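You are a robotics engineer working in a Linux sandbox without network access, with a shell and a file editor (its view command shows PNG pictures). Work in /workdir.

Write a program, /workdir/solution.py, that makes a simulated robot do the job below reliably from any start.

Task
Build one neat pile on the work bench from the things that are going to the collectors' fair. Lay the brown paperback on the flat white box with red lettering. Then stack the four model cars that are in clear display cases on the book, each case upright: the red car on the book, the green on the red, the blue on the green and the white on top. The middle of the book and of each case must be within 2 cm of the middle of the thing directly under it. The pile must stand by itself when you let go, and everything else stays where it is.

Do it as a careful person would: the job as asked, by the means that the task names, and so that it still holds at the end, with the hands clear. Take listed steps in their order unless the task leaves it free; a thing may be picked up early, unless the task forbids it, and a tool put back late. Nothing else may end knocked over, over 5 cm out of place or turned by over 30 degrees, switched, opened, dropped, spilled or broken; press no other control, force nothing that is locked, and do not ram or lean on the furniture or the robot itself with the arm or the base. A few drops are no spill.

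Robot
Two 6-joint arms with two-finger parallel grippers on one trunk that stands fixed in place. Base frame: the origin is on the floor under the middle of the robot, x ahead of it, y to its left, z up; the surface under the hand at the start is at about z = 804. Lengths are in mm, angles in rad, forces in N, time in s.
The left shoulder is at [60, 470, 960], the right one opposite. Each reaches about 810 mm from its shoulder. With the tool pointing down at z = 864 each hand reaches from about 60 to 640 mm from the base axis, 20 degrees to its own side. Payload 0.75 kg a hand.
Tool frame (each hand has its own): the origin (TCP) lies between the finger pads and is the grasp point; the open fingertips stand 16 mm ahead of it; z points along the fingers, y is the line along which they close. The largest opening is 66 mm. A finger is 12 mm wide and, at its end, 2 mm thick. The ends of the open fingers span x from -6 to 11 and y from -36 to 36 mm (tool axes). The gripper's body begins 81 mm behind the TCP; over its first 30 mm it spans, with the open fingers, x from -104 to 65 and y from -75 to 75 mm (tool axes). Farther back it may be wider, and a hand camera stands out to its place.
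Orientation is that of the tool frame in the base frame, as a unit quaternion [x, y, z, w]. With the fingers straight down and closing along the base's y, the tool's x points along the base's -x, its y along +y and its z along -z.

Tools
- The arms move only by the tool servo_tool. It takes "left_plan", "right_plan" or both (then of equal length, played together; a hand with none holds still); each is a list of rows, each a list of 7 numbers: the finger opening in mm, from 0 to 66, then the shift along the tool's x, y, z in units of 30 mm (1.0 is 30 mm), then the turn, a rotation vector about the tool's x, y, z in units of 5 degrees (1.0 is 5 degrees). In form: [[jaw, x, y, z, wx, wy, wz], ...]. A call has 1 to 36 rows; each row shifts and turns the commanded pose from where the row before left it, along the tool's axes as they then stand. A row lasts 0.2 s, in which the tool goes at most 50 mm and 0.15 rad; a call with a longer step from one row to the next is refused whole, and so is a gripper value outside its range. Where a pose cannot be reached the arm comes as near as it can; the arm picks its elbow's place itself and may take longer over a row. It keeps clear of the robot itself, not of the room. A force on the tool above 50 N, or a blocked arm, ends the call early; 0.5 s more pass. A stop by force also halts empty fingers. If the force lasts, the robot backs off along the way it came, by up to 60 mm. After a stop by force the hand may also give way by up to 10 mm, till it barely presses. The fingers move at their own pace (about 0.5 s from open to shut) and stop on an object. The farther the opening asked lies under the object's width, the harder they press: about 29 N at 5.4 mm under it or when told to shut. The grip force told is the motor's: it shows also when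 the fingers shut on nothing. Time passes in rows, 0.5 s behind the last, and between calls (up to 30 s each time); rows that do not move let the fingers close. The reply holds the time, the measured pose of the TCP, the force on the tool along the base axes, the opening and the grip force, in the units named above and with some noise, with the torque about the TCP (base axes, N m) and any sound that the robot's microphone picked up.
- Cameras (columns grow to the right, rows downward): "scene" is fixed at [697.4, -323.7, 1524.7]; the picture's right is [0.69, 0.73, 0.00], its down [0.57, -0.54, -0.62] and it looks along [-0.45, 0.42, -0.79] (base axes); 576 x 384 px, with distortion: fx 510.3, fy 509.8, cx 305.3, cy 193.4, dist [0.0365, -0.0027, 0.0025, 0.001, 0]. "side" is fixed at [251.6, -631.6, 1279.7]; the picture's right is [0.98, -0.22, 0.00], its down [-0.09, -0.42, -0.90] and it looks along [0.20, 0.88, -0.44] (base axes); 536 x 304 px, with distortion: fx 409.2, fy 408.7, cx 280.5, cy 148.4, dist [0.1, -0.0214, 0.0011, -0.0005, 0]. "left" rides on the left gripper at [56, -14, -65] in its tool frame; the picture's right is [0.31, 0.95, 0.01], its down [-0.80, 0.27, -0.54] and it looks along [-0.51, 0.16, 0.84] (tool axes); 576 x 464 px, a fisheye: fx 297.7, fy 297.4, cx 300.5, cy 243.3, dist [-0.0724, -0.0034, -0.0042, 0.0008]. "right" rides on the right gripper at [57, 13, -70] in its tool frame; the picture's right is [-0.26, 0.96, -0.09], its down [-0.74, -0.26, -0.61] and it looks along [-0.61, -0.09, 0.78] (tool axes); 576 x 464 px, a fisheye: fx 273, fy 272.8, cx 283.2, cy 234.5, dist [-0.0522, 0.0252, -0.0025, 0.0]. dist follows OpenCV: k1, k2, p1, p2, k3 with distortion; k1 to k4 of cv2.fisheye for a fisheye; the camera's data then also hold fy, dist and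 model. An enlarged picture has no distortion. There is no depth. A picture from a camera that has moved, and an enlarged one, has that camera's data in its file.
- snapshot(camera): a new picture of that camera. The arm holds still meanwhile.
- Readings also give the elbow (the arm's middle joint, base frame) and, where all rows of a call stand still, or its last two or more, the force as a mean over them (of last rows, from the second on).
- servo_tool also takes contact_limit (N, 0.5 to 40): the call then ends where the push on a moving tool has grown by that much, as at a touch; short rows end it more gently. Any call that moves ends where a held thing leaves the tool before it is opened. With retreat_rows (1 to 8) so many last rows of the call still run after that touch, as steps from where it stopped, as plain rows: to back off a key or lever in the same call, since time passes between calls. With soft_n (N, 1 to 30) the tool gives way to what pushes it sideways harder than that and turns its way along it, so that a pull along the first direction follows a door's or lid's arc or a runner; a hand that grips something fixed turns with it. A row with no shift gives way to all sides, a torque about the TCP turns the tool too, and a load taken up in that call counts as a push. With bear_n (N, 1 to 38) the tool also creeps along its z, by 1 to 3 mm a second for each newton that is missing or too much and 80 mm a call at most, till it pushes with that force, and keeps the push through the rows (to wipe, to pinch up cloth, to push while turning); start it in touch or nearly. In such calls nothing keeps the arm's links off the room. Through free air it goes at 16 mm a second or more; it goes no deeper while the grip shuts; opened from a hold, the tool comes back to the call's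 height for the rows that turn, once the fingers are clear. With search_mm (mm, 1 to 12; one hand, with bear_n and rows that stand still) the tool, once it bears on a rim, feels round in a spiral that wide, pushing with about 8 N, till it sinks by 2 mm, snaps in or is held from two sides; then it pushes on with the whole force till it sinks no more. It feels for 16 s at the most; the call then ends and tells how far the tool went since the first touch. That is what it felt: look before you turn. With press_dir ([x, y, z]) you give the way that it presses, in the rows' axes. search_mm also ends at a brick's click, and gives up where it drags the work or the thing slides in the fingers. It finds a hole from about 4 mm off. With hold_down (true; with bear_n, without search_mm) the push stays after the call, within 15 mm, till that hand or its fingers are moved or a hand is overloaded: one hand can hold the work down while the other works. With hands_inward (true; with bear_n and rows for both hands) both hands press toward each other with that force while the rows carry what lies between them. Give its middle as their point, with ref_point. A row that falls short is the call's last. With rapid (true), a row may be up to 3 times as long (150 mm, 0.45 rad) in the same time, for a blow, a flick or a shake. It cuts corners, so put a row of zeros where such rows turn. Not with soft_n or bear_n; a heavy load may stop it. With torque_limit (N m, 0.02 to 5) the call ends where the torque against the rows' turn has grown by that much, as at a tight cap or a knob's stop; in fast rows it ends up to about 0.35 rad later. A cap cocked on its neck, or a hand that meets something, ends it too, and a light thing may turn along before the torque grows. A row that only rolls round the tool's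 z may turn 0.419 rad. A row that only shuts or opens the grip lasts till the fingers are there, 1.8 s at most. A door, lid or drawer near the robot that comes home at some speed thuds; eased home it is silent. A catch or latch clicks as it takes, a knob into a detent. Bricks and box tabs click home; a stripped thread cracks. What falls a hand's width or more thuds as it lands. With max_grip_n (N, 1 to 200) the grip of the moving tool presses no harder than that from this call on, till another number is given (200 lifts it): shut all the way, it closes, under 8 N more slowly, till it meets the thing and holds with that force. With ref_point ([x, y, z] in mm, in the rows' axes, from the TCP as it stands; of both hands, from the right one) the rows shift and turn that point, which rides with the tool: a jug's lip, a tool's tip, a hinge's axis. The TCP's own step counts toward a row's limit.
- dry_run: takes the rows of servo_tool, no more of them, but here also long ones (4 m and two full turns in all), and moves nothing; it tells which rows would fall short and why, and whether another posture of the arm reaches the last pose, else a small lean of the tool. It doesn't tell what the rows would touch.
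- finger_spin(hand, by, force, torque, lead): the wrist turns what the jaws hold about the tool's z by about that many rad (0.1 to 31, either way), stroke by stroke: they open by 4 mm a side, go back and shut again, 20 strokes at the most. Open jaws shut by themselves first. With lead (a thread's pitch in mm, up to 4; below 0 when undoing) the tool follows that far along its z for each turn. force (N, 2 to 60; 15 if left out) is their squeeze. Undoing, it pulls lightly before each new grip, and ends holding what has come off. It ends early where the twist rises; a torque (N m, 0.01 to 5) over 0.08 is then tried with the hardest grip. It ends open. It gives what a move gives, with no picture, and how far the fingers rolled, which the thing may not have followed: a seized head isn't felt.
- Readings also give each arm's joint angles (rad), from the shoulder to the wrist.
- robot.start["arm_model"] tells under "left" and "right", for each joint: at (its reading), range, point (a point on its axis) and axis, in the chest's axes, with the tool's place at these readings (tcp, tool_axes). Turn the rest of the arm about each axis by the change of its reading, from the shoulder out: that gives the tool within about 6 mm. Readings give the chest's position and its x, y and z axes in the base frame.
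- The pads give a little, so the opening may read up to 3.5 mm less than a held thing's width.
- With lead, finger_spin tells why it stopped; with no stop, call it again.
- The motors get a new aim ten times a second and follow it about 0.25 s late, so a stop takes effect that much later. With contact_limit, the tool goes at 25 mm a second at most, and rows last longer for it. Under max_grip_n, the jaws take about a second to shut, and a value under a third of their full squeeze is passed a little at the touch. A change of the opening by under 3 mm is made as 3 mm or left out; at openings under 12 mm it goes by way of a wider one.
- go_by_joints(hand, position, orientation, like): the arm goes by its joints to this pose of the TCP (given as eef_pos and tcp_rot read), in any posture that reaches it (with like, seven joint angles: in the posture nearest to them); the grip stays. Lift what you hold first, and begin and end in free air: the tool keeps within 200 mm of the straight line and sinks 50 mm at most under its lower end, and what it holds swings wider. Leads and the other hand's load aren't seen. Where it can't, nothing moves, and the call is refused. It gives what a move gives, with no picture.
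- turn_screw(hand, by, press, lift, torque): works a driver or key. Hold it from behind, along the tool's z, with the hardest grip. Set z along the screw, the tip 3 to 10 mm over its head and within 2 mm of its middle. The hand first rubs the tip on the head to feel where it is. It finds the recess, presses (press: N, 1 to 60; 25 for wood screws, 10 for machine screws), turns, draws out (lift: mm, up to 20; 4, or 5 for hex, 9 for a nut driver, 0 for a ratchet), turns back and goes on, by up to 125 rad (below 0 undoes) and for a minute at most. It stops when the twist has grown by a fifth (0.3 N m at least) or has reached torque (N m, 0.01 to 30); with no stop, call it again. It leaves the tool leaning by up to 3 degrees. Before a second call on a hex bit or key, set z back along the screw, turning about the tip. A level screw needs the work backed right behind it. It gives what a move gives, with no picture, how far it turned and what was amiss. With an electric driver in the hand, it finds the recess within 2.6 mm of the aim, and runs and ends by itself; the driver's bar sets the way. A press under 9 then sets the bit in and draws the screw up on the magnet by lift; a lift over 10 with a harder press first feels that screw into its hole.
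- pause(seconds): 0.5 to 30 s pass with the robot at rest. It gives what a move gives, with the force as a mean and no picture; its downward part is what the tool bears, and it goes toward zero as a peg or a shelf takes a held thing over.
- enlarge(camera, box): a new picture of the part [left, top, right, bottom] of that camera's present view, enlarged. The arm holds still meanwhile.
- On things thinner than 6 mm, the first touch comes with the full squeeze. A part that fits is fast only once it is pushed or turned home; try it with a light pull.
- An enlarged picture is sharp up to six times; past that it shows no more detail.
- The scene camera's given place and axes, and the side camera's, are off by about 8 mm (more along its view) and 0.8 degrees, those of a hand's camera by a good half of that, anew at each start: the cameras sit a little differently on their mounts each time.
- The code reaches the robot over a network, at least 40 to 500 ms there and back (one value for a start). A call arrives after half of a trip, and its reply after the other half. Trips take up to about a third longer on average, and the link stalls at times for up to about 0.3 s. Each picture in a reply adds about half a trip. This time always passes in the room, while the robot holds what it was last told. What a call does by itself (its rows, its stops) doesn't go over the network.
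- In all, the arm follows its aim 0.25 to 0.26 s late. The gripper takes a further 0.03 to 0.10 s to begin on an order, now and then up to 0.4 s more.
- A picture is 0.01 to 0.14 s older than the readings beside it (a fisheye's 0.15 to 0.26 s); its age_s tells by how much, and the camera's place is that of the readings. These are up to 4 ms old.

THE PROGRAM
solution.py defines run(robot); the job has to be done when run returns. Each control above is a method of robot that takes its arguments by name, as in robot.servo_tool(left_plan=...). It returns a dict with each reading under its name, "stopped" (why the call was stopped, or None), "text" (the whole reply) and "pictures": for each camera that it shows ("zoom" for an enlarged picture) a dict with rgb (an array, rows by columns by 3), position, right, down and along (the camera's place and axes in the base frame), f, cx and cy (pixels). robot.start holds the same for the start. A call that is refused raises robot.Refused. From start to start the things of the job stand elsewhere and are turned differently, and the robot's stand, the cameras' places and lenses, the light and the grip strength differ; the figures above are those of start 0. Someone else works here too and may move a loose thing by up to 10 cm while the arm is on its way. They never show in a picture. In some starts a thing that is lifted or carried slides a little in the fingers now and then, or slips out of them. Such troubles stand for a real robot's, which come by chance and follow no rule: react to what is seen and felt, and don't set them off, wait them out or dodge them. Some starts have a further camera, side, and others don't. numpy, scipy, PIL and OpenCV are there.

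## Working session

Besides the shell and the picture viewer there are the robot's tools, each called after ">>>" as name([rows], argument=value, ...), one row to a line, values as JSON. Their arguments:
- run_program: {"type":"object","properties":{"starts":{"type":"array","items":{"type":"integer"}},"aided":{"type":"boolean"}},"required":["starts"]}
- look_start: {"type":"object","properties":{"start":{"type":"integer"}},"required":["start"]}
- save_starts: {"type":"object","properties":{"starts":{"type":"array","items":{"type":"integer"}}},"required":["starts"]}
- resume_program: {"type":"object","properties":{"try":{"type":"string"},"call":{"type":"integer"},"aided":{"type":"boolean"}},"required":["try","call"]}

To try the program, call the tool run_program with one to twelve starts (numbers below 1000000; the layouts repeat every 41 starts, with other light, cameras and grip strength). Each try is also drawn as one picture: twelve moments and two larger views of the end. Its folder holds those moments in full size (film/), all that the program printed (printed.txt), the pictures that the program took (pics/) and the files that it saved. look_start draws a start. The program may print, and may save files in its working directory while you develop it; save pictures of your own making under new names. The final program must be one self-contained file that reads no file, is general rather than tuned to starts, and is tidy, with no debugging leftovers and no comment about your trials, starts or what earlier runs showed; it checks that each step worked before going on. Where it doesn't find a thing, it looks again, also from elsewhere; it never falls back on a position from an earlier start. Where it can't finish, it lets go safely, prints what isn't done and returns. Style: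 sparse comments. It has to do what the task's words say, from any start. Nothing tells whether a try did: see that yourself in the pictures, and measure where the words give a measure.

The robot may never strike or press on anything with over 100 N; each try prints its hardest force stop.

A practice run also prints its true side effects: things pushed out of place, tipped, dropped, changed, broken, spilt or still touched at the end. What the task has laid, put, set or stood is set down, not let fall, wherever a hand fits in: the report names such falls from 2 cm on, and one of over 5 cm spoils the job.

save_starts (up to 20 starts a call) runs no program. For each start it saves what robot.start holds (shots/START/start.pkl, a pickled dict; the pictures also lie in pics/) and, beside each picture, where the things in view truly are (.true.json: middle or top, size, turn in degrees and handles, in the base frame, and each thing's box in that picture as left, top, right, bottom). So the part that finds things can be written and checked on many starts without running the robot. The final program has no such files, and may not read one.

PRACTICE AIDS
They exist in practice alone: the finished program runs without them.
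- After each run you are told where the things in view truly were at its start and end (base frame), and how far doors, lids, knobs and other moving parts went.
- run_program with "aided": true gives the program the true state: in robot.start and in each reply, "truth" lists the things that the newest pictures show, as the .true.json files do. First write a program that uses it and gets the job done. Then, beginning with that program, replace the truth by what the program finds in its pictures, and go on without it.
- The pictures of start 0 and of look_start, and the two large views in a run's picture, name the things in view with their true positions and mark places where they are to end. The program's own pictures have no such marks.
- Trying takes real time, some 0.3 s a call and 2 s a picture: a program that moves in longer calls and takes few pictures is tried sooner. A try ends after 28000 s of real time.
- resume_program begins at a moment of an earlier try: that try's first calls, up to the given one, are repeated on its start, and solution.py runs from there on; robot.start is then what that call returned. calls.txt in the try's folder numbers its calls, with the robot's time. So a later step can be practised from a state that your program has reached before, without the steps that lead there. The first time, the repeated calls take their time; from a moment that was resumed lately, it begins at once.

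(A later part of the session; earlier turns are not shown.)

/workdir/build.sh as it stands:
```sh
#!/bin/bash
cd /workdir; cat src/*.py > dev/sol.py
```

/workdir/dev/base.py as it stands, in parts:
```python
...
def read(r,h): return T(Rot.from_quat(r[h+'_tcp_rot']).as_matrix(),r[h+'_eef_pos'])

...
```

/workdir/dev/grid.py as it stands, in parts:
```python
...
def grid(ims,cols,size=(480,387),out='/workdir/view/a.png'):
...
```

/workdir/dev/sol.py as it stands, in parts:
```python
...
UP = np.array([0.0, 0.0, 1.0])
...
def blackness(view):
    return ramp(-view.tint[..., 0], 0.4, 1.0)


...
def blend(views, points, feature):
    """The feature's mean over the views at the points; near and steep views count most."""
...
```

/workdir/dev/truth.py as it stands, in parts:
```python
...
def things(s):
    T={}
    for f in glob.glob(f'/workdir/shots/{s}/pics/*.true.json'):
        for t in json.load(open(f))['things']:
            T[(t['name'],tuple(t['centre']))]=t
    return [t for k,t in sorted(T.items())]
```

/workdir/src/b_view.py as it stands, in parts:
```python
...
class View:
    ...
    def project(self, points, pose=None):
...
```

```bash
cd /workdir && cat src/f_world.py src/h_eyes.py
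```

```text
# ---------------------------------------------------------------- room to move

CLUTTER_HEIGHT = 57.0
PLATE_FRONT, PLATE_TOP = 150.0, 836.0
HAND_BLOCKS = (((-23, -75, -108), (21, 75, -81)), ((21, -16, -118), (65, 16, -92)), ((40, -26, -92), (66, 26, -58)),
               ((-36, -26, -150), (26, 26, -108)), ((-104, -26, -150), (-36, 26, -106)), ((-32, -32, -232), (32, 32, -150)))


def skin(half, step):
    points = lattice(half, step)
    return points[np.any(np.abs(points) > np.array(half) - 0.1, 1)]


@functools.lru_cache(maxsize=None)
def hand_points(jaw):
    """Points on the hand's surface, each with the room that it needs."""
    parts = [skin(np.subtract(high, low) / 2, 16) + np.add(high, low) / 2 for low, high in HAND_BLOCKS]
    for s in (1, -1):
        sections = finger_sections(jaw, s)
        sections = np.concatenate([sections, (sections + np.roll(sections, 1, 1)) / 2], 1)
        parts += [np.linspace(a, b, n, endpoint=False).reshape(-1, 3) for a, b, n in zip(sections, sections[1:], (12, 2, 3))]
    points = np.concatenate(parts)
    return np.c_[points, np.interp(-points[:, 2], (10, 81, 200), (1.5, 6, 10))]


def load_points(thing, grip, room):
    """The same for a held thing; grip is the tool's pose in the thing's axes."""
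    points = apply(inverse(grip), skin(thing.half, 16))
    return np.c_[points, np.full(len(points), room)]


def above(across, height):
    """Distance from a block, given the distance from its footprint and the height over its top."""
    return np.hypot(np.maximum(across, 0), np.maximum(height, 0)) + np.minimum(np.maximum(across, height), 0)


class World:
    """The things of the job, and the rest as blocks wherever the bench's bare wood was not seen."""

    def __init__(self, bench, things, views):
        self.bench, self.things = bench, things
        grid = bench_grid(bench.level, 2)
        points = grid.reshape(-1, 3)
        bare, seen = np.zeros((2, len(points)))
        for view in views:
            pixels, ray = view.project(points), points - view.eye
            span = np.linalg.norm(ray, axis=1)
            good = view.sees(pixels) & (view.focal[0] / span > 0.5) & (-ray[:, 2] / span > 0.3)
            for thing in things.values():
                if not thing.cased:
                    good &= ~thing.hides(view.eye, points)
            bare += good * view.sample(pixels, view.wood)
            seen += good
        lids = ndimage.binary_opening(blend(views, grid + 44 * UP, blackness)[..., 0] > 0.3, np.ones((7, 7))).ravel()
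        taken = lids | (bare < np.maximum(np.clip(seen // 2, 1, 2), 0.36 * seen))
        height = np.where(taken & (bench.inset(points) > 6 + 70 * lids), CLUTTER_HEIGHT, 0)
        for thing in things.values():
            height[thing.distance(points + 6 * UP) < 5] = 0
        if "book" in things:
            book = things["book"]
            under = (book.centre - points) @ book.pose[:3, 2] / book.pose[2, 2] - book.half[2] / book.pose[2, 2]
            covered = book.distance(points + under[:, None] * UP) < 4
            height[covered] = np.minimum(height, np.where(under > 8, under, 0))[covered]
        height = height.reshape(grid.shape[:2])
        blocked = ndimage.binary_opening(height > 0, np.ones((4, 4)))
        outside, nearest = ndimage.distance_transform_edt(~blocked, 2, return_indices=True)
        self.across = np.where(blocked, 1 - ndimage.distance_transform_edt(blocked, 2), outside - 1)
        self.height = height[tuple(nearest)] + bench.level

    def clearance(self, points, without=()):
        z = points[..., 2]
        cells = np.clip((points[..., :2] - BENCH_CORNER) / 2 + 0.5, 0, np.subtract(self.across.shape, 1)).astype(int)
        cells = cells[..., 0], cells[..., 1]
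        room = [above(self.across[cells], z - self.height[cells]), above(-self.bench.inset(points) - 8, z - self.bench.level),
                above(points[..., 0] - PLATE_FRONT, z - PLATE_TOP)]
        return np.min(room + [thing.distance(points) for name, thing in self.things.items() if name not in without], 0)

    def gap(self, poses, points, without=()):
        """The least room to spare for the tool's points over the poses."""
        poses = np.reshape(poses, (-1, 4, 4))
        placed = points[:, :3] @ poses[:, :3, :3].transpose(0, 2, 1) + poses[:, None, :3, 3]
        return (self.clearance(placed, without) - points[:, 3]).min()


def self_gap(arm, q):
    """The hand's room to spare from its own arm and the robot's post."""
    pose, _, (shoulder, _, elbow, wrist, _, _) = arm.chain(q)
    points = apply(pose, hand_points(OPEN)[:, :3][hand_points(OPEN)[:, 2] > -151][::3])
    room = []
    for a, b, radius in ((elbow, wrist + 40 * unit(elbow - wrist), 30), (shoulder, elbow, 60),
                         (shoulder - 130 * UP, shoulder, 110), (800 * UP, 1600 * UP, 80)):
        share = np.clip((points - a) @ (b - a) / np.sum((b - a) ** 2), 0, 1)
        room.append(np.linalg.norm(points - a - share[:, None] * (b - a), axis=1).min() - radius)
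    return min(room)


def steady(arm, path):
    """Whether the joint path keeps off the wrist's singularity and the robot itself."""
    return path is not None and all(abs(q[4]) > 0.2 for q in path) and all(self_gap(arm, q) > 0 for q in path[::3] + path[-1:])


def through(poses, step=25):
    """Evenly spaced poses along straight legs, the first left out."""
    out = []
    for a, b in zip(poses, poses[1:]):
        gap = difference(a, b)
        count = int(max(np.linalg.norm(gap[:3]), 200 * np.linalg.norm(gap[3:])) / step) + 1
        out += [nudged(a, gap * t) for t in np.arange(1, count + 1) / count]
    return out


def joint_route(world, arm, start, goal):
    """Postures by which the empty hand gets to the goal well clear of everything, or None."""
    points = hand_points(OPEN)

    def room(a, b):
        path = np.linspace(a, b, int(np.abs(a - b).max() / 0.08) + 2)
        if min(self_gap(arm, q) for q in path[::2]) < -5:
            return -np.inf
        return world.gap([arm.chain(q)[0] for q in path], points)

    wanted = min(25, room(start, start) - 3, room(goal, goal) - 3)
    if room(start, goal) > wanted:
        return [goal]
    rng = np.random.default_rng(0)
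    vias = between_joints(start, goal, rng.random((300, 1))) + rng.normal(size=(300, 6)) * [0.25, 0.25, 0.25, 0.5, 0.5, 0.5]
    vias = np.clip(vias - [0, 0.25, 0, 0, 0, 0], *arm.limits)
    for via in sorted(vias, key=lambda q: np.linalg.norm(q - start) + np.linalg.norm(q - goal)):
        if abs(via[4]) > 0.2 and arm.postures(arm.chain(via)[0]) and min(room(start, via), room(via, goal)) > wanted:
            return [via, goal]
    return None


def between_joints(a, b, share):
    return a + (b - a) * share


def carry_route(world, arm, q, goal, points, without):
    """Straight legs from the posture to the goal that keep the load clear: (poses, the last posture) or None."""
    start = arm.chain(q)[0]
    top = max(start[2, 3], goal[2, 3])
    for lift, early, pull in itertools.product((0, 35, 70), (0.35, 0.0), (0, 60)):
        legs = [start]
        for share in (early, 1 - early):
            via = between(start, goal, share)
            inward = unit(arm.shoulder - via[:3, 3]) * [1, 1, 0]
            legs.append(shifted(via, (top + lift - via[2, 3]) * UP + pull * inward))
        legs.append(goal)
        poses = through(legs)
        path = arm.trace(q, poses)
        if steady(arm, path) and world.gap(poses, points, without) > 0:
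            return legs[1:], path[-1]
    return None


# ---------------------------------------------------------------- looking

# Left hand's places for a survey (x, y, z, lean, roll); the right hand's are their mirror images.
PARK = (250, 470, 1100, 0, 0)
SURVEY = ((370, 370, 1040, -10, 0), (490, 390, 1010, 15, 70), (590, 240, 1000, 30, 140), (440, 50, 1000, 35, -130),
          (340, 90, 1030, 10, -50), (300, 240, 1010, 0, -30))


def posture_at(arm, x, y, z, lean, roll):
    mirror = np.sign(arm.shoulder[1])
    spot = np.array([x, mirror * y, z])
    out = spot - arm.shoulder
    return arm.postures(frame(tool_rot(np.arctan2(out[1], out[0]), lean * DEG, mirror * roll * DEG), spot))[0]


class Eyes:
    """Takes pictures and keeps the cameras, the arms and the bench's grain in one frame."""

    def __init__(self, robot, arms):
        self.robot, self.arms = robot, arms
        self.scene = View(robot.start["pictures"]["scene"], "scene")
        self.level, self.map = 802.0, None
        self.mount_covs = []
        for arm in arms:
            view = View(robot.start["pictures"][arm.hand], arm.hand)
            view.given = view.pose = inverse(arm.reading) @ view.given
            arm.mount, cov = fit_mount(view, arm.width)
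            self.mount_covs.append(cov)

    def zoom(self, box):
        view = View(self.robot.enlarge(camera="scene", box=[int(round(v)) for v in box])["pictures"]["zoom"], "scene")
        view.pose = self.scene.pose
        for arm in self.arms:
            points = arm.chain(arm.joints)[2]
            for a, b, radius in ((points[0], points[2], 45), (points[2], points[3], 45), (points[3], arm.pose[:3, 3], 80)):
                view.blank(np.r_[a + radius * BALL, b + radius * BALL], 2)
        view.learn_wood(self.level)
        return view

    def scene_tiles(self):
        """Enlarged pictures that together cover the part of the bench within reach."""
        pixels = self.scene.project(bench_grid(self.level, 20)[2:-2, 3:-3].reshape(-1, 3))
        pixels = pixels[self.scene.sees(pixels)]
        size = np.array(self.scene.clear.shape[::-1])
        low, high = np.maximum(pixels.min(0) - 12, 0), np.minimum(pixels.max(0) + 12, size)
        counts = np.ceil((high - low) / size * 2.3).astype(int)
        tile = (high - low) / counts
        boxes = [np.r_[np.maximum(low + tile * ij - 6, 0), np.minimum(low + tile * np.add(ij, 1) + 6, size)]
                 for ij in np.ndindex(*counts)]
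        return [self.zoom(box) for box in boxes if np.all((pixels > box[:2]) & (pixels < box[2:]), 1).sum() > 12]

    def hand_view(self, arm):
        arm.take(self.robot.pause(seconds=0.5))
        view = View(self.robot.snapshot(camera=arm.hand)["pictures"][arm.hand], arm.hand)
        view.pose = arm.pose @ arm.mount
        for s in (1, -1):
            view.blank(apply(arm.pose, finger_sections(arm.width, s)[:3].reshape(-1, 3)), 3)
        view.learn_wood(self.level)
        return view

    def look(self, arm):
        """A picture from the hand; where it shows enough grain, the arm's pose is corrected by it."""
        view = self.hand_view(arm)
        if self.map.locate(view, (2.5, 0.6 * DEG)) is not None:
            for _ in range(2):
                arm.offset += arm.joint_step(arm.joints, difference(arm.pose, view.pose @ inverse(arm.mount)), 15)
        return view

    def first_survey(self):
        """Goes round the survey's places, calibrates everything and maps the grain."""
        for arm in self.arms:
            arm.swing(posture_at(arm, *PARK))
        tiles = self.scene_tiles()
        self.draw_map(tiles)
        views, sights = [], []
        for arm in self.arms:
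            for place in SURVEY:
                arm.swing(posture_at(arm, *place))
                view = self.hand_view(arm)
                views.append((arm, arm.read, view))
                ties = self.map.locate(view, (12, 3 * DEG))
                if ties is not None:
                    sights.append((arm, arm.read, ties, unit((ties[1] - self.scene.eye) @ self.scene.pose[:3, :3])))
            arm.swing(posture_at(arm, *PARK))
        self.scene.pose, self.level = calibrate(self.scene.pose, self.level, self.arms, self.mount_covs, sights)
        for view in tiles:
            view.pose = self.scene.pose
        self.draw_map(tiles)
        for arm, read, view in views:
            view.pose = arm.chain(read + arm.calibrated)[0] @ arm.mount
        for view in [view for _, _, view in views if self.map.locate(view, (1.5, 0.3 * DEG)) is not None]:
            self.map.add(view)
        return tiles + [view for _, _, view in views]

    def draw_map(self, views):
        self.map = GrainMap(self.level)
        for view in views:
            self.map.add(view)
```

```bash
cd /workdir && for f in rec cache grid t_det t_free truth sheet t_views plot; do echo "### $f"; cat dev/$f.py; done; ls -la runs/009_start1 runs/008_start0 start0/pics shots/0 shots/0/pics; nproc; free -g
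```

```text
### rec
import pickle,cv2,numpy as np,atexit
def pack(r):
    r=dict(r)
    if r.get('pictures'): r['pictures']={k:{**p,'rgb':cv2.imencode('.png',p['rgb'])[1]} for k,p in r['pictures'].items()}
    return r
def unpack(r):
    r=dict(r)
    if r.get('pictures'): r['pictures']={k:{**p,'rgb':cv2.imdecode(p['rgb'],1)} for k,p in r['pictures'].items()}
    return r
class Recorder:
    def __init__(s,robot):
        s.r=robot; s.start=robot.start; s.Refused=robot.Refused; s.f=open('rec.pkl','wb'); s.put('start',{},robot.start); s.last=robot.start; s.n=0
    def put(s,n,k,r): pickle.dump((n,k,pack(r) if isinstance(r,dict) else r),s.f); s.f.flush()
    def __getattr__(s,n):
        def call(**k):
            try: r=getattr(s.r,n)(**k)
            except s.Refused as e: s.put(n,k,str(e)); raise
            s.put(n,k,r); s.last=r; s.n+=1; return r
        return call
def records(d):
    out=[]
    with open(d+'/rec.pkl','rb') as f:
        while 1:
            try: out.append(pickle.load(f))
            except EOFError: return out
class End(BaseException): pass
class Replay:
    class Refused(Exception): pass
    def __init__(s,d): s.log=records(d); s.start=s.last=unpack(s.log[0][2]); s.n=0
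    def __getattr__(s,n):
        def call(**k):
            s.n+=1
            if s.n>=len(s.log): raise End('end of log')
            m,kk,r=s.log[s.n]
            if m!=n: raise End(f'call {s.n}: logged {m}, asked {n}')
            if isinstance(r,str): raise s.Refused(r)
            s.last=unpack(r); return s.last
        return call
### cache
import sys,time,glob; sys.path.insert(0,'/workdir/dev')
from sol import *
from rec import *
def make(d):
    r=Replay(d); arms=[Arm(r,h) for h in HANDS]; e=Eyes(r,arms); V=e.first_survey()
    pics=[x[2]['pictures'] for x in r.log[1:r.n+1] if x[2].get('pictures')]
    out=[(pack({'pictures':unpack({'pictures':p})['pictures']}),v.camera,v.pose,np.packbits(v.clear)) for p,v in zip(pics,V)]
    pickle.dump((e.level,out),open('/workdir/cache/%s.pkl'%d.split('start')[-1],'wb'))
def views(s):
    level,out=pickle.load(open(f'/workdir/cache/{s}.pkl','rb')); V=[]
    for p,cam,pose,clear in out:
        v=View(list(unpack(p)['pictures'].values())[0],cam); v.pose=pose; v.clear=np.unpackbits(clear)[:v.clear.size].reshape(v.clear.shape); v.learn_wood(level); V.append(v)
    return level,V
def starts(): return sorted(int(f.split('/')[-1][:-4]) for f in glob.glob('/workdir/cache/*.pkl'))
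if __name__=='__main__':
    for d in sys.argv[1:]: make(d)
### grid
import cv2,numpy as np
def grid(ims,cols,size=(480,387),out='/workdir/view/a.png'):
    T=[]
    for im in ims:
        im=np.clip(im,0,255).astype(np.uint8)
        if im.ndim==2: im=np.dstack([im]*3)
        s=min(size[0]/im.shape[1],size[1]/im.shape[0]); im=cv2.resize(im,None,fx=s,fy=s,interpolation=cv2.INTER_AREA if s<1 else cv2.INTER_LINEAR)
        t=np.zeros((size[1],size[0],3),np.uint8); t[:im.shape[0],:im.shape[1]]=im[:size[1],:size[0]]; T.append(t)
    while len(T)%cols: T.append(T[0]*0)
    cv2.imwrite(out,np.vstack([np.hstack(T[i:i+cols]) for i in range(0,len(T),cols)])[...,::-1])
### t_det
import sys,time; sys.path.insert(0,'/workdir/dev')
from cache import *
from truth import things
np.set_printoptions(precision=1,suppress=True,linewidth=200)
for s in map(int,sys.argv[1:]):
    z,V=views(s); T=things(s); t0=time.time()
    M=GrainMap(z); [M.add(v) for v in V]; B=Bench(V,M); book=find_book(V,B); t1=time.time(); O=[book] if book else []; box=find_box(V,B,O); O+=[box] if box else []; C=find_cases(V,B,O)
    print(s,'time %.1f %.1f'%(t1-t0,time.time()-t1),len(C),book is not None,box is not None,B.edge,round(B.slant,3))
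    for t in O+[C[c] for c in CARS if c in C]:
        n={'book':'paperback','box':'document box'}.get(t.name,'cased model car')
        tr=min((x for x in T if x['name']==n),key=lambda x:np.linalg.norm(t.centre-x['centre']))
        _,sh=fit_edges(t,V,spread_of(1,1,0,1),O,reaches=(1.5,))
        print('   %-5s'%t.name,t.centre-tr['centre'],'yaw %.1f'%wrap(yaw_of(t.pose)/DEG-tr['yaw'],90),t.half*2,'tilt %.1f'%(np.arccos(min(1,t.pose[2,2]))/DEG),'share %.2f'%sh,(paint_of(t,V)*100).round() if t.cased else '')
    pickle.dump((B,O+list(C.values())),open(f'/workdir/cache/things{s}.pk','wb'))
### t_free
import sys,time; sys.path.insert(0,'/workdir/dev')
from cache import *
from grid import grid
ims=[]
for s in map(int,sys.argv[1:]):
    z,V=views(s); B,O=pickle.load(open(f'/workdir/cache/things{s}.pk','rb'))
    W=World(B,{o.name:o for o in O},V); P=bench_grid(z,2)
    pickle.dump(W,open(f'/workdir/cache/world{s}.pk','wb'))
    im=blend(V,P,lambda v:v.rgb)*0.8; im[W.across<0]=np.c_[W.height[W.across<0]*0+255,(57-W.height[W.across<0]+z)*4,W.height[W.across<0]*0]; im[np.abs(B.inset(P))<1]=255
    for o in O: cv2.polylines(im,[cv2.convexHull(((o.corners[:,1::-1]-BENCH_CORNER[::-1])/2).round().astype(np.int32))],True,(0,0,255))
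    ims.append(im[::-1,::-1])
grid(ims,3,(624,336))
### truth
import json,glob
def things(s):
    T={}
    for f in glob.glob(f'/workdir/shots/{s}/pics/*.true.json'):
        for t in json.load(open(f))['things']:
            T[(t['name'],tuple(t['centre']))]=t
    return [t for k,t in sorted(T.items())]
### sheet
import pickle,sys,cv2,numpy as np
def load(s): return pickle.load(open(f'/workdir/shots/{s}/start.pkl','rb'))
if __name__=='__main__':
    cam=sys.argv[1]; ss=[int(a) for a in sys.argv[3:]]
    ims=[]
    for s in ss:
        p=load(s)['pictures'].get(cam)
        im=np.zeros((464 if cam in('left','right') else 400,600,3),np.uint8)
        if p is not None:
            r=p['rgb'][:im.shape[0],:600]; im[:r.shape[0],:r.shape[1]]=r[...,::-1]
        cv2.putText(im,str(s),(5,25),0,0.8,(0,255,255),2)
        ims.append(im)
    while len(ims)%3: ims.append(ims[0]*0)
    cv2.imwrite(sys.argv[2],np.vstack([np.hstack(ims[i:i+3]) for i in range(0,len(ims),3)]))
### t_views
import sys,time; sys.path.insert(0,'/workdir/dev')
from sol import *
from rec import *
from grid import grid
r=Replay(sys.argv[1]); t=time.time()
arms=[Arm(r,h) for h in HANDS]; e=Eyes(r,arms); V=e.first_survey(); print(time.time()-t,[ (a.calibrated/DEG).round(1) for a in arms])
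grid([v.rgb*(0.5+0.5*v.clear[...,None]) for v in V],4,(450,340))
### plot
import numpy as np, cv2
def plot(series,w=560,h=330,title='',lines=False):
    im=np.full((h,w,3),255,np.uint8); X=np.concatenate([s[0] for s in series]); Y=np.concatenate([s[1] for s in series])
    x0,x1,y0,y1=X.min(),X.max()+1e-9,Y.min(),Y.max()+1e-9
    f=lambda x,y:(int(30+(x-x0)/(x1-x0)*(w-40)),int(h-20-(y-y0)/(y1-y0)*(h-40)))
    cv2.line(im,f(x0,0),f(x1,0),(200,200,200)); cv2.line(im,f(0,y0),f(0,y1),(200,200,200))
    for (x,y),c in zip(series,[(255,0,0),(0,0,255),(0,150,0),(0,150,255),(200,0,200),(0,0,0)]):
        for a,b in zip(x,y): cv2.circle(im,f(a,b),2,c,-1)
        if lines: cv2.polylines(im,[np.array([f(a,b) for a,b in zip(x,y)])],False,c)
    cv2.putText(im,f'{title} x {x0:.3g}..{x1:.3g} y {y0:.3g}..{y1:.3g}',(5,14),0,0.45,(0,0,0)); return im
runs/008_start0:
total 9520
drwxr-xr-x  2 agent agent    4096 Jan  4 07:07 .
drwxr-xr-x 22 agent agent    4096 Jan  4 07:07 ..
-rw-r--r--  1 agent agent     859 Jan  1  1970 calls.txt
-rw-r--r--  1 agent agent 1597888 Jan  1  1970 film.png
-rw-r--r--  1 agent agent      46 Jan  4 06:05 printed.txt
-rw-r--r--  1 agent agent 8122647 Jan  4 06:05 rec.pkl
-rw-r--r--  1 agent agent     281 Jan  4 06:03 solution.py

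runs/009_start1:
total 8708
drwxr-xr-x  2 agent agent    4096 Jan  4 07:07 .
drwxr-xr-x 22 agent agent    4096 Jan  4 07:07 ..
-rw-r--r--  1 agent agent     842 Jan  1  1970 calls.txt
-rw-r--r--  1 agent agent 1654977 Jan  1  1970 film.png
-rw-r--r--  1 agent agent      46 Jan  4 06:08 printed.txt
-rw-r--r--  1 agent agent 7235706 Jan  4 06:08 rec.pkl
-rw-r--r--  1 agent agent     281 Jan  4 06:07 solution.py

shots/0:
total 2712
drwxr-xr-x  3 agent agent    4096 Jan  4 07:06 .
drwxr-xr-x 52 agent agent    4096 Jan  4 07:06 ..
drwxr-xr-x  2 agent agent    4096 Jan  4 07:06 pics
-rw-r--r--  1 agent agent 2761479 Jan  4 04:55 start.pkl

shots/0/pics:
total 1472
drwxr-xr-x 2 agent agent   4096 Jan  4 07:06 .
drwxr-xr-x 3 agent agent   4096 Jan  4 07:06 ..
-rw-r--r-- 1 agent agent    272 Jan  1  1970 000_left.json
-rw-r--r-- 1 agent agent 432209 Jan  1  1970 000_left.png
-rw-r--r-- 1 agent agent   2659 Jan  1  1970 000_left.true.json
-rw-r--r-- 1 agent agent    270 Jan  1  1970 000_right.json
-rw-r--r-- 1 agent agent 419239 Jan  1  1970 000_right.png
-rw-r--r-- 1 agent agent   2782 Jan  1  1970 000_right.true.json
-rw-r--r-- 1 agent agent    272 Jan  1  1970 000_scene.json
-rw-r--r-- 1 agent agent 333709 Jan  1  1970 000_scene.png
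-rw-r--r-- 1 agent agent   2610 Jan  1  1970 000_scene.true.json
-rw-r--r-- 1 agent agent    271 Jan  1  1970 000_side.json
-rw-r--r-- 1 agent agent 273552 Jan  1  1970 000_side.png
-rw-r--r-- 1 agent agent   2784 Jan  1  1970 000_side.true.json

start0/pics:
total 1488
drwxr-xr-x 2 agent agent   4096 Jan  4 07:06 .
drwxr-xr-x 3 agent agent   4096 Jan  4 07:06 ..
-rw-r--r-- 1 agent agent    272 Jan  1  1970 000_left.json
-rw-r--r-- 1 agent agent 437719 Jan  1  1970 000_left.png
-rw-r--r-- 1 agent agent    270 Jan  1  1970 000_right.json
-rw-r--r-- 1 agent agent 424930 Jan  1  1970 000_right.png
-rw-r--r-- 1 agent agent    272 Jan  1  1970 000_scene.json
-rw-r--r-- 1 agent agent 342540 Jan  1  1970 000_scene.png
-rw-r--r-- 1 agent agent    271 Jan  1  1970 000_side.json
-rw-r--r-- 1 agent agent 288941 Jan  1  1970 000_side.png
2
               total        used        free      shared  buff/cache   available
Mem:               3           0           3           0           0           3
Swap:              0           0           0
```

>>> look_start(start=0)

```text
t: 0.0
left_eef_pos: [305.8, 179.0, 1064.6]
left_tcp_rot: [0.001, 1.0, 0.006, -0.004]
left_wrist_force: [0.0, -0.1, -0.7]
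left_wrist_torque: [0.03, -0.02, 0.01]
left_gripper_width: 66.0
left_finger_force: 0.1
left_joint angles: [0.869, 0.082, 0.0, 1.452, 0.0, 1.621, 0.867]
left_elbow: [114.1, 405.9, 1254.1]
right_eef_pos: [343.3, -86.8, 1006.7]
right_tcp_rot: [0.0, 1.0, -0.006, -0.004]
right_wrist_force: [0.1, 0.1, -1.5]
right_wrist_torque: [-0.01, -0.02, 0.01]
right_gripper_width: 66.0
right_finger_force: 0.1
right_joint angles: [0.934, 0.431, 0.0, 1.143, 0.002, 1.583, 0.934]
right_elbow: [167.2, -326.0, 1207.9]
chest position: [-0.1, -0.0, 960.1]
chest axes: [[1.0, -0.0004, 0.0], [0.0004, 1.0, 0.0], [0.0, 0.0, 1.0]]
pictures: runs/010_start0/pics/000_scene.png, runs/010_start0/pics/000_right.png, runs/010_start0/pics/000_left.png, runs/010_start0/pics/000_side.png
```

```bash
cd /workdir && python -c "
import sys; sys.path.insert(0,'dev')
import cv2
from grid import grid
grid([cv2.imread(f'runs/010_start0/pics/000_{c}.png')[...,::-1] for c in ('scene','side','left','right')],2,(864,600))
"; cat shots/0/pics/000_scene.true.json
```

```text
{"time_s": 0.0, "things": [{"name": "paperback", "centre": [480.0, 252.0, 867.0], "size": [22.0, 112.0, 178.0], "yaw": -93.0, "tilt": 90, "foot_top_z": [856.0, 878.0], "box": [401, 131, 526, 230]}, {"name": "document box", "centre": [353.0, 88.0, 819.0], "size": [120.0, 90.0, 30.0], "yaw": 67.0, "tilt": 0, "foot_top_z": [804.0, 834.0], "box": [297, 171, 381, 237]}, {"name": "cased model car", "centre": [509.0, 111.0, 827.0], "size": [102.0, 50.0, 47.0], "yaw": -4.0, "tilt": 0, "foot_top_z": [804.0, 851.0], "box": [384, 215, 454, 287]}, {"name": "cased model car", "centre": [499.0, -71.0, 827.0], "size": [102.0, 50.0, 47.0], "yaw": -1.0, "tilt": 0, "foot_top_z": [804.0, 851.0], "box": [298, 280, 369, 359]}, {"name": "cased model car", "centre": [304.0,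 -85.0, 827.0], "size": [102.0, 50.0, 47.0], "yaw": -97.0, "tilt": 0, "foot_top_z": [804.0, 851.0], "box": [207, 209, 277, 273]}, {"name": "cased model car", "centre": [392.0, -126.0, 827.0], "size": [102.0, 50.0, 47.0], "yaw": -94.0, "tilt": 0, "foot_top_z": [804.0, 851.0], "box": [220, 257, 293, 330]}, {"name": "parts box", "centre": [480.0, 251.0, 830.0], "size": [113.0, 74.0, 52.0], "yaw": -93.0, "tilt": 0, "foot_top_z": [804.0, 856.0], "box": [417, 201, 450, 229]}, {"name": "paint jar cap", "centre": [585.0, -170.0, 844.0], "size": [33.0, 33.0, 12.0], "yaw": -108.0, "tilt": 0, "foot_top_z": [838.0, 850.0]}, {"name": "paint jar", "centre": [585.0, -170.0, 821.0], "size": [35.0, 35.0, 34.0], "yaw": -108.0, "tilt": 0, "foot_top_z": [804.0, 838.0]}, {"name": "paint jar cap", "centre": [630.0, -235.0, 844.0], "size": [33.0, 33.0, 12.0], "yaw": -63.0, "tilt": 0, "foot_top_z": [838.0, 850.0]}, {"name": "paint jar", "centre": [630.0, -235.0, 821.0], "size": [35.0, 35.0, 34.0], "yaw": -63.0, "tilt": 0, "foot_top_z": [804.0, 838.0]}, {"name": "dull fastback body shell", "centre": [597.0, 255.0, 812.0], "size": [75.0, 29.0, 17.0], "yaw": -118.0, "tilt": 0, "foot_top_z": [804.0, 821.0], "box": [489, 226, 538, 251]}, {"name": "dull van body shell", "centre": [658.0, 73.0, 817.0], "size": [73.0, 30.0, 28.0], "yaw": -137.0, "tilt": 0, "foot_top_z": [804.0, 831.0], "box": [453, 321, 511, 348]}, {"name": "paint jar cap", "centre": [702.0, -158.0, 844.0], "size": [33.0, 33.0, 12.0], "yaw": -101.0, "tilt": 0, "foot_top_z": [838.0, 850.0]}, {"name": "flat rechargeable battery", "centre": [632.0, -297.0, 811.0], "size": [50.0, 14.0, 14.0], "yaw": -18.0, "tilt": 0, "foot_top_z": [804.0, 818.0]}, {"name": "paint jar", "centre": [702.0, -158.0, 821.0], "size": [35.0, 35.0, 34.0], "yaw": -101.0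, "tilt": 0, "foot_top_z": [804.0, 838.0]}]}
```

View /workdir/view/a.png

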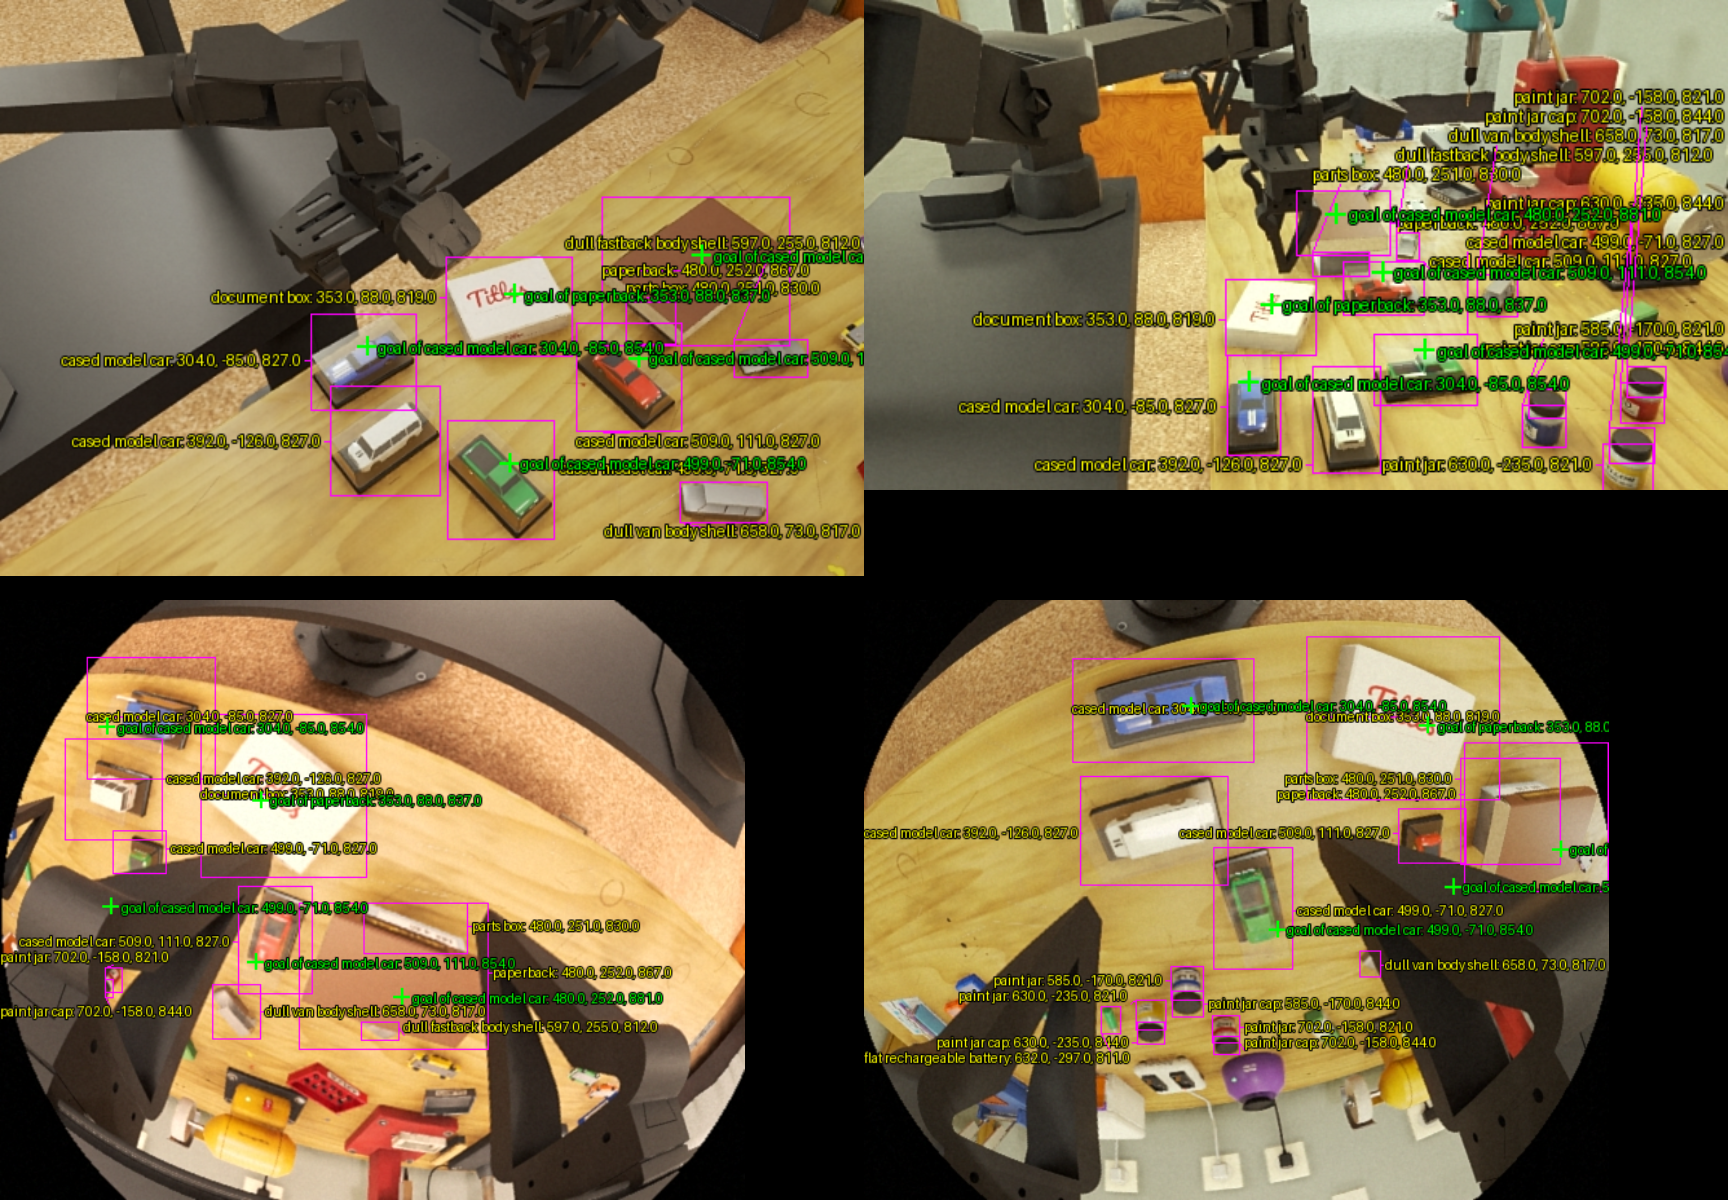

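```bash
cd /workdir && python - <<'E'
import re
p='src/f_world.py'; s=open(p).read()
s=s.replace('''        lids = ndimage.binary_opening(blend(views, grid + 44 * UP, blackness)[..., 0] > 0.3, np.ones((7, 7))).ravel()
''','''
        def stray_black(view):
            image = blackness(view)
            for thing in things.values():
                cv2.fillConvexPoly(image, cv2.convexHull(np.round(view.project(thing.corners)).astype(np.int32)), 0)
            return image

        lids = ndimage.binary_opening(blend(views, grid + 44 * UP, stray_black)[..., 0] > 0.3, np.ones((7, 7))).ravel()
''')
open(p,'w').write(s)
E
./build.sh; export OMP_NUM_THREADS=1; python dev/t_free.py 1 2 4 5 11 14 16 23 27 33 35 40
```

```text
(no output)
```

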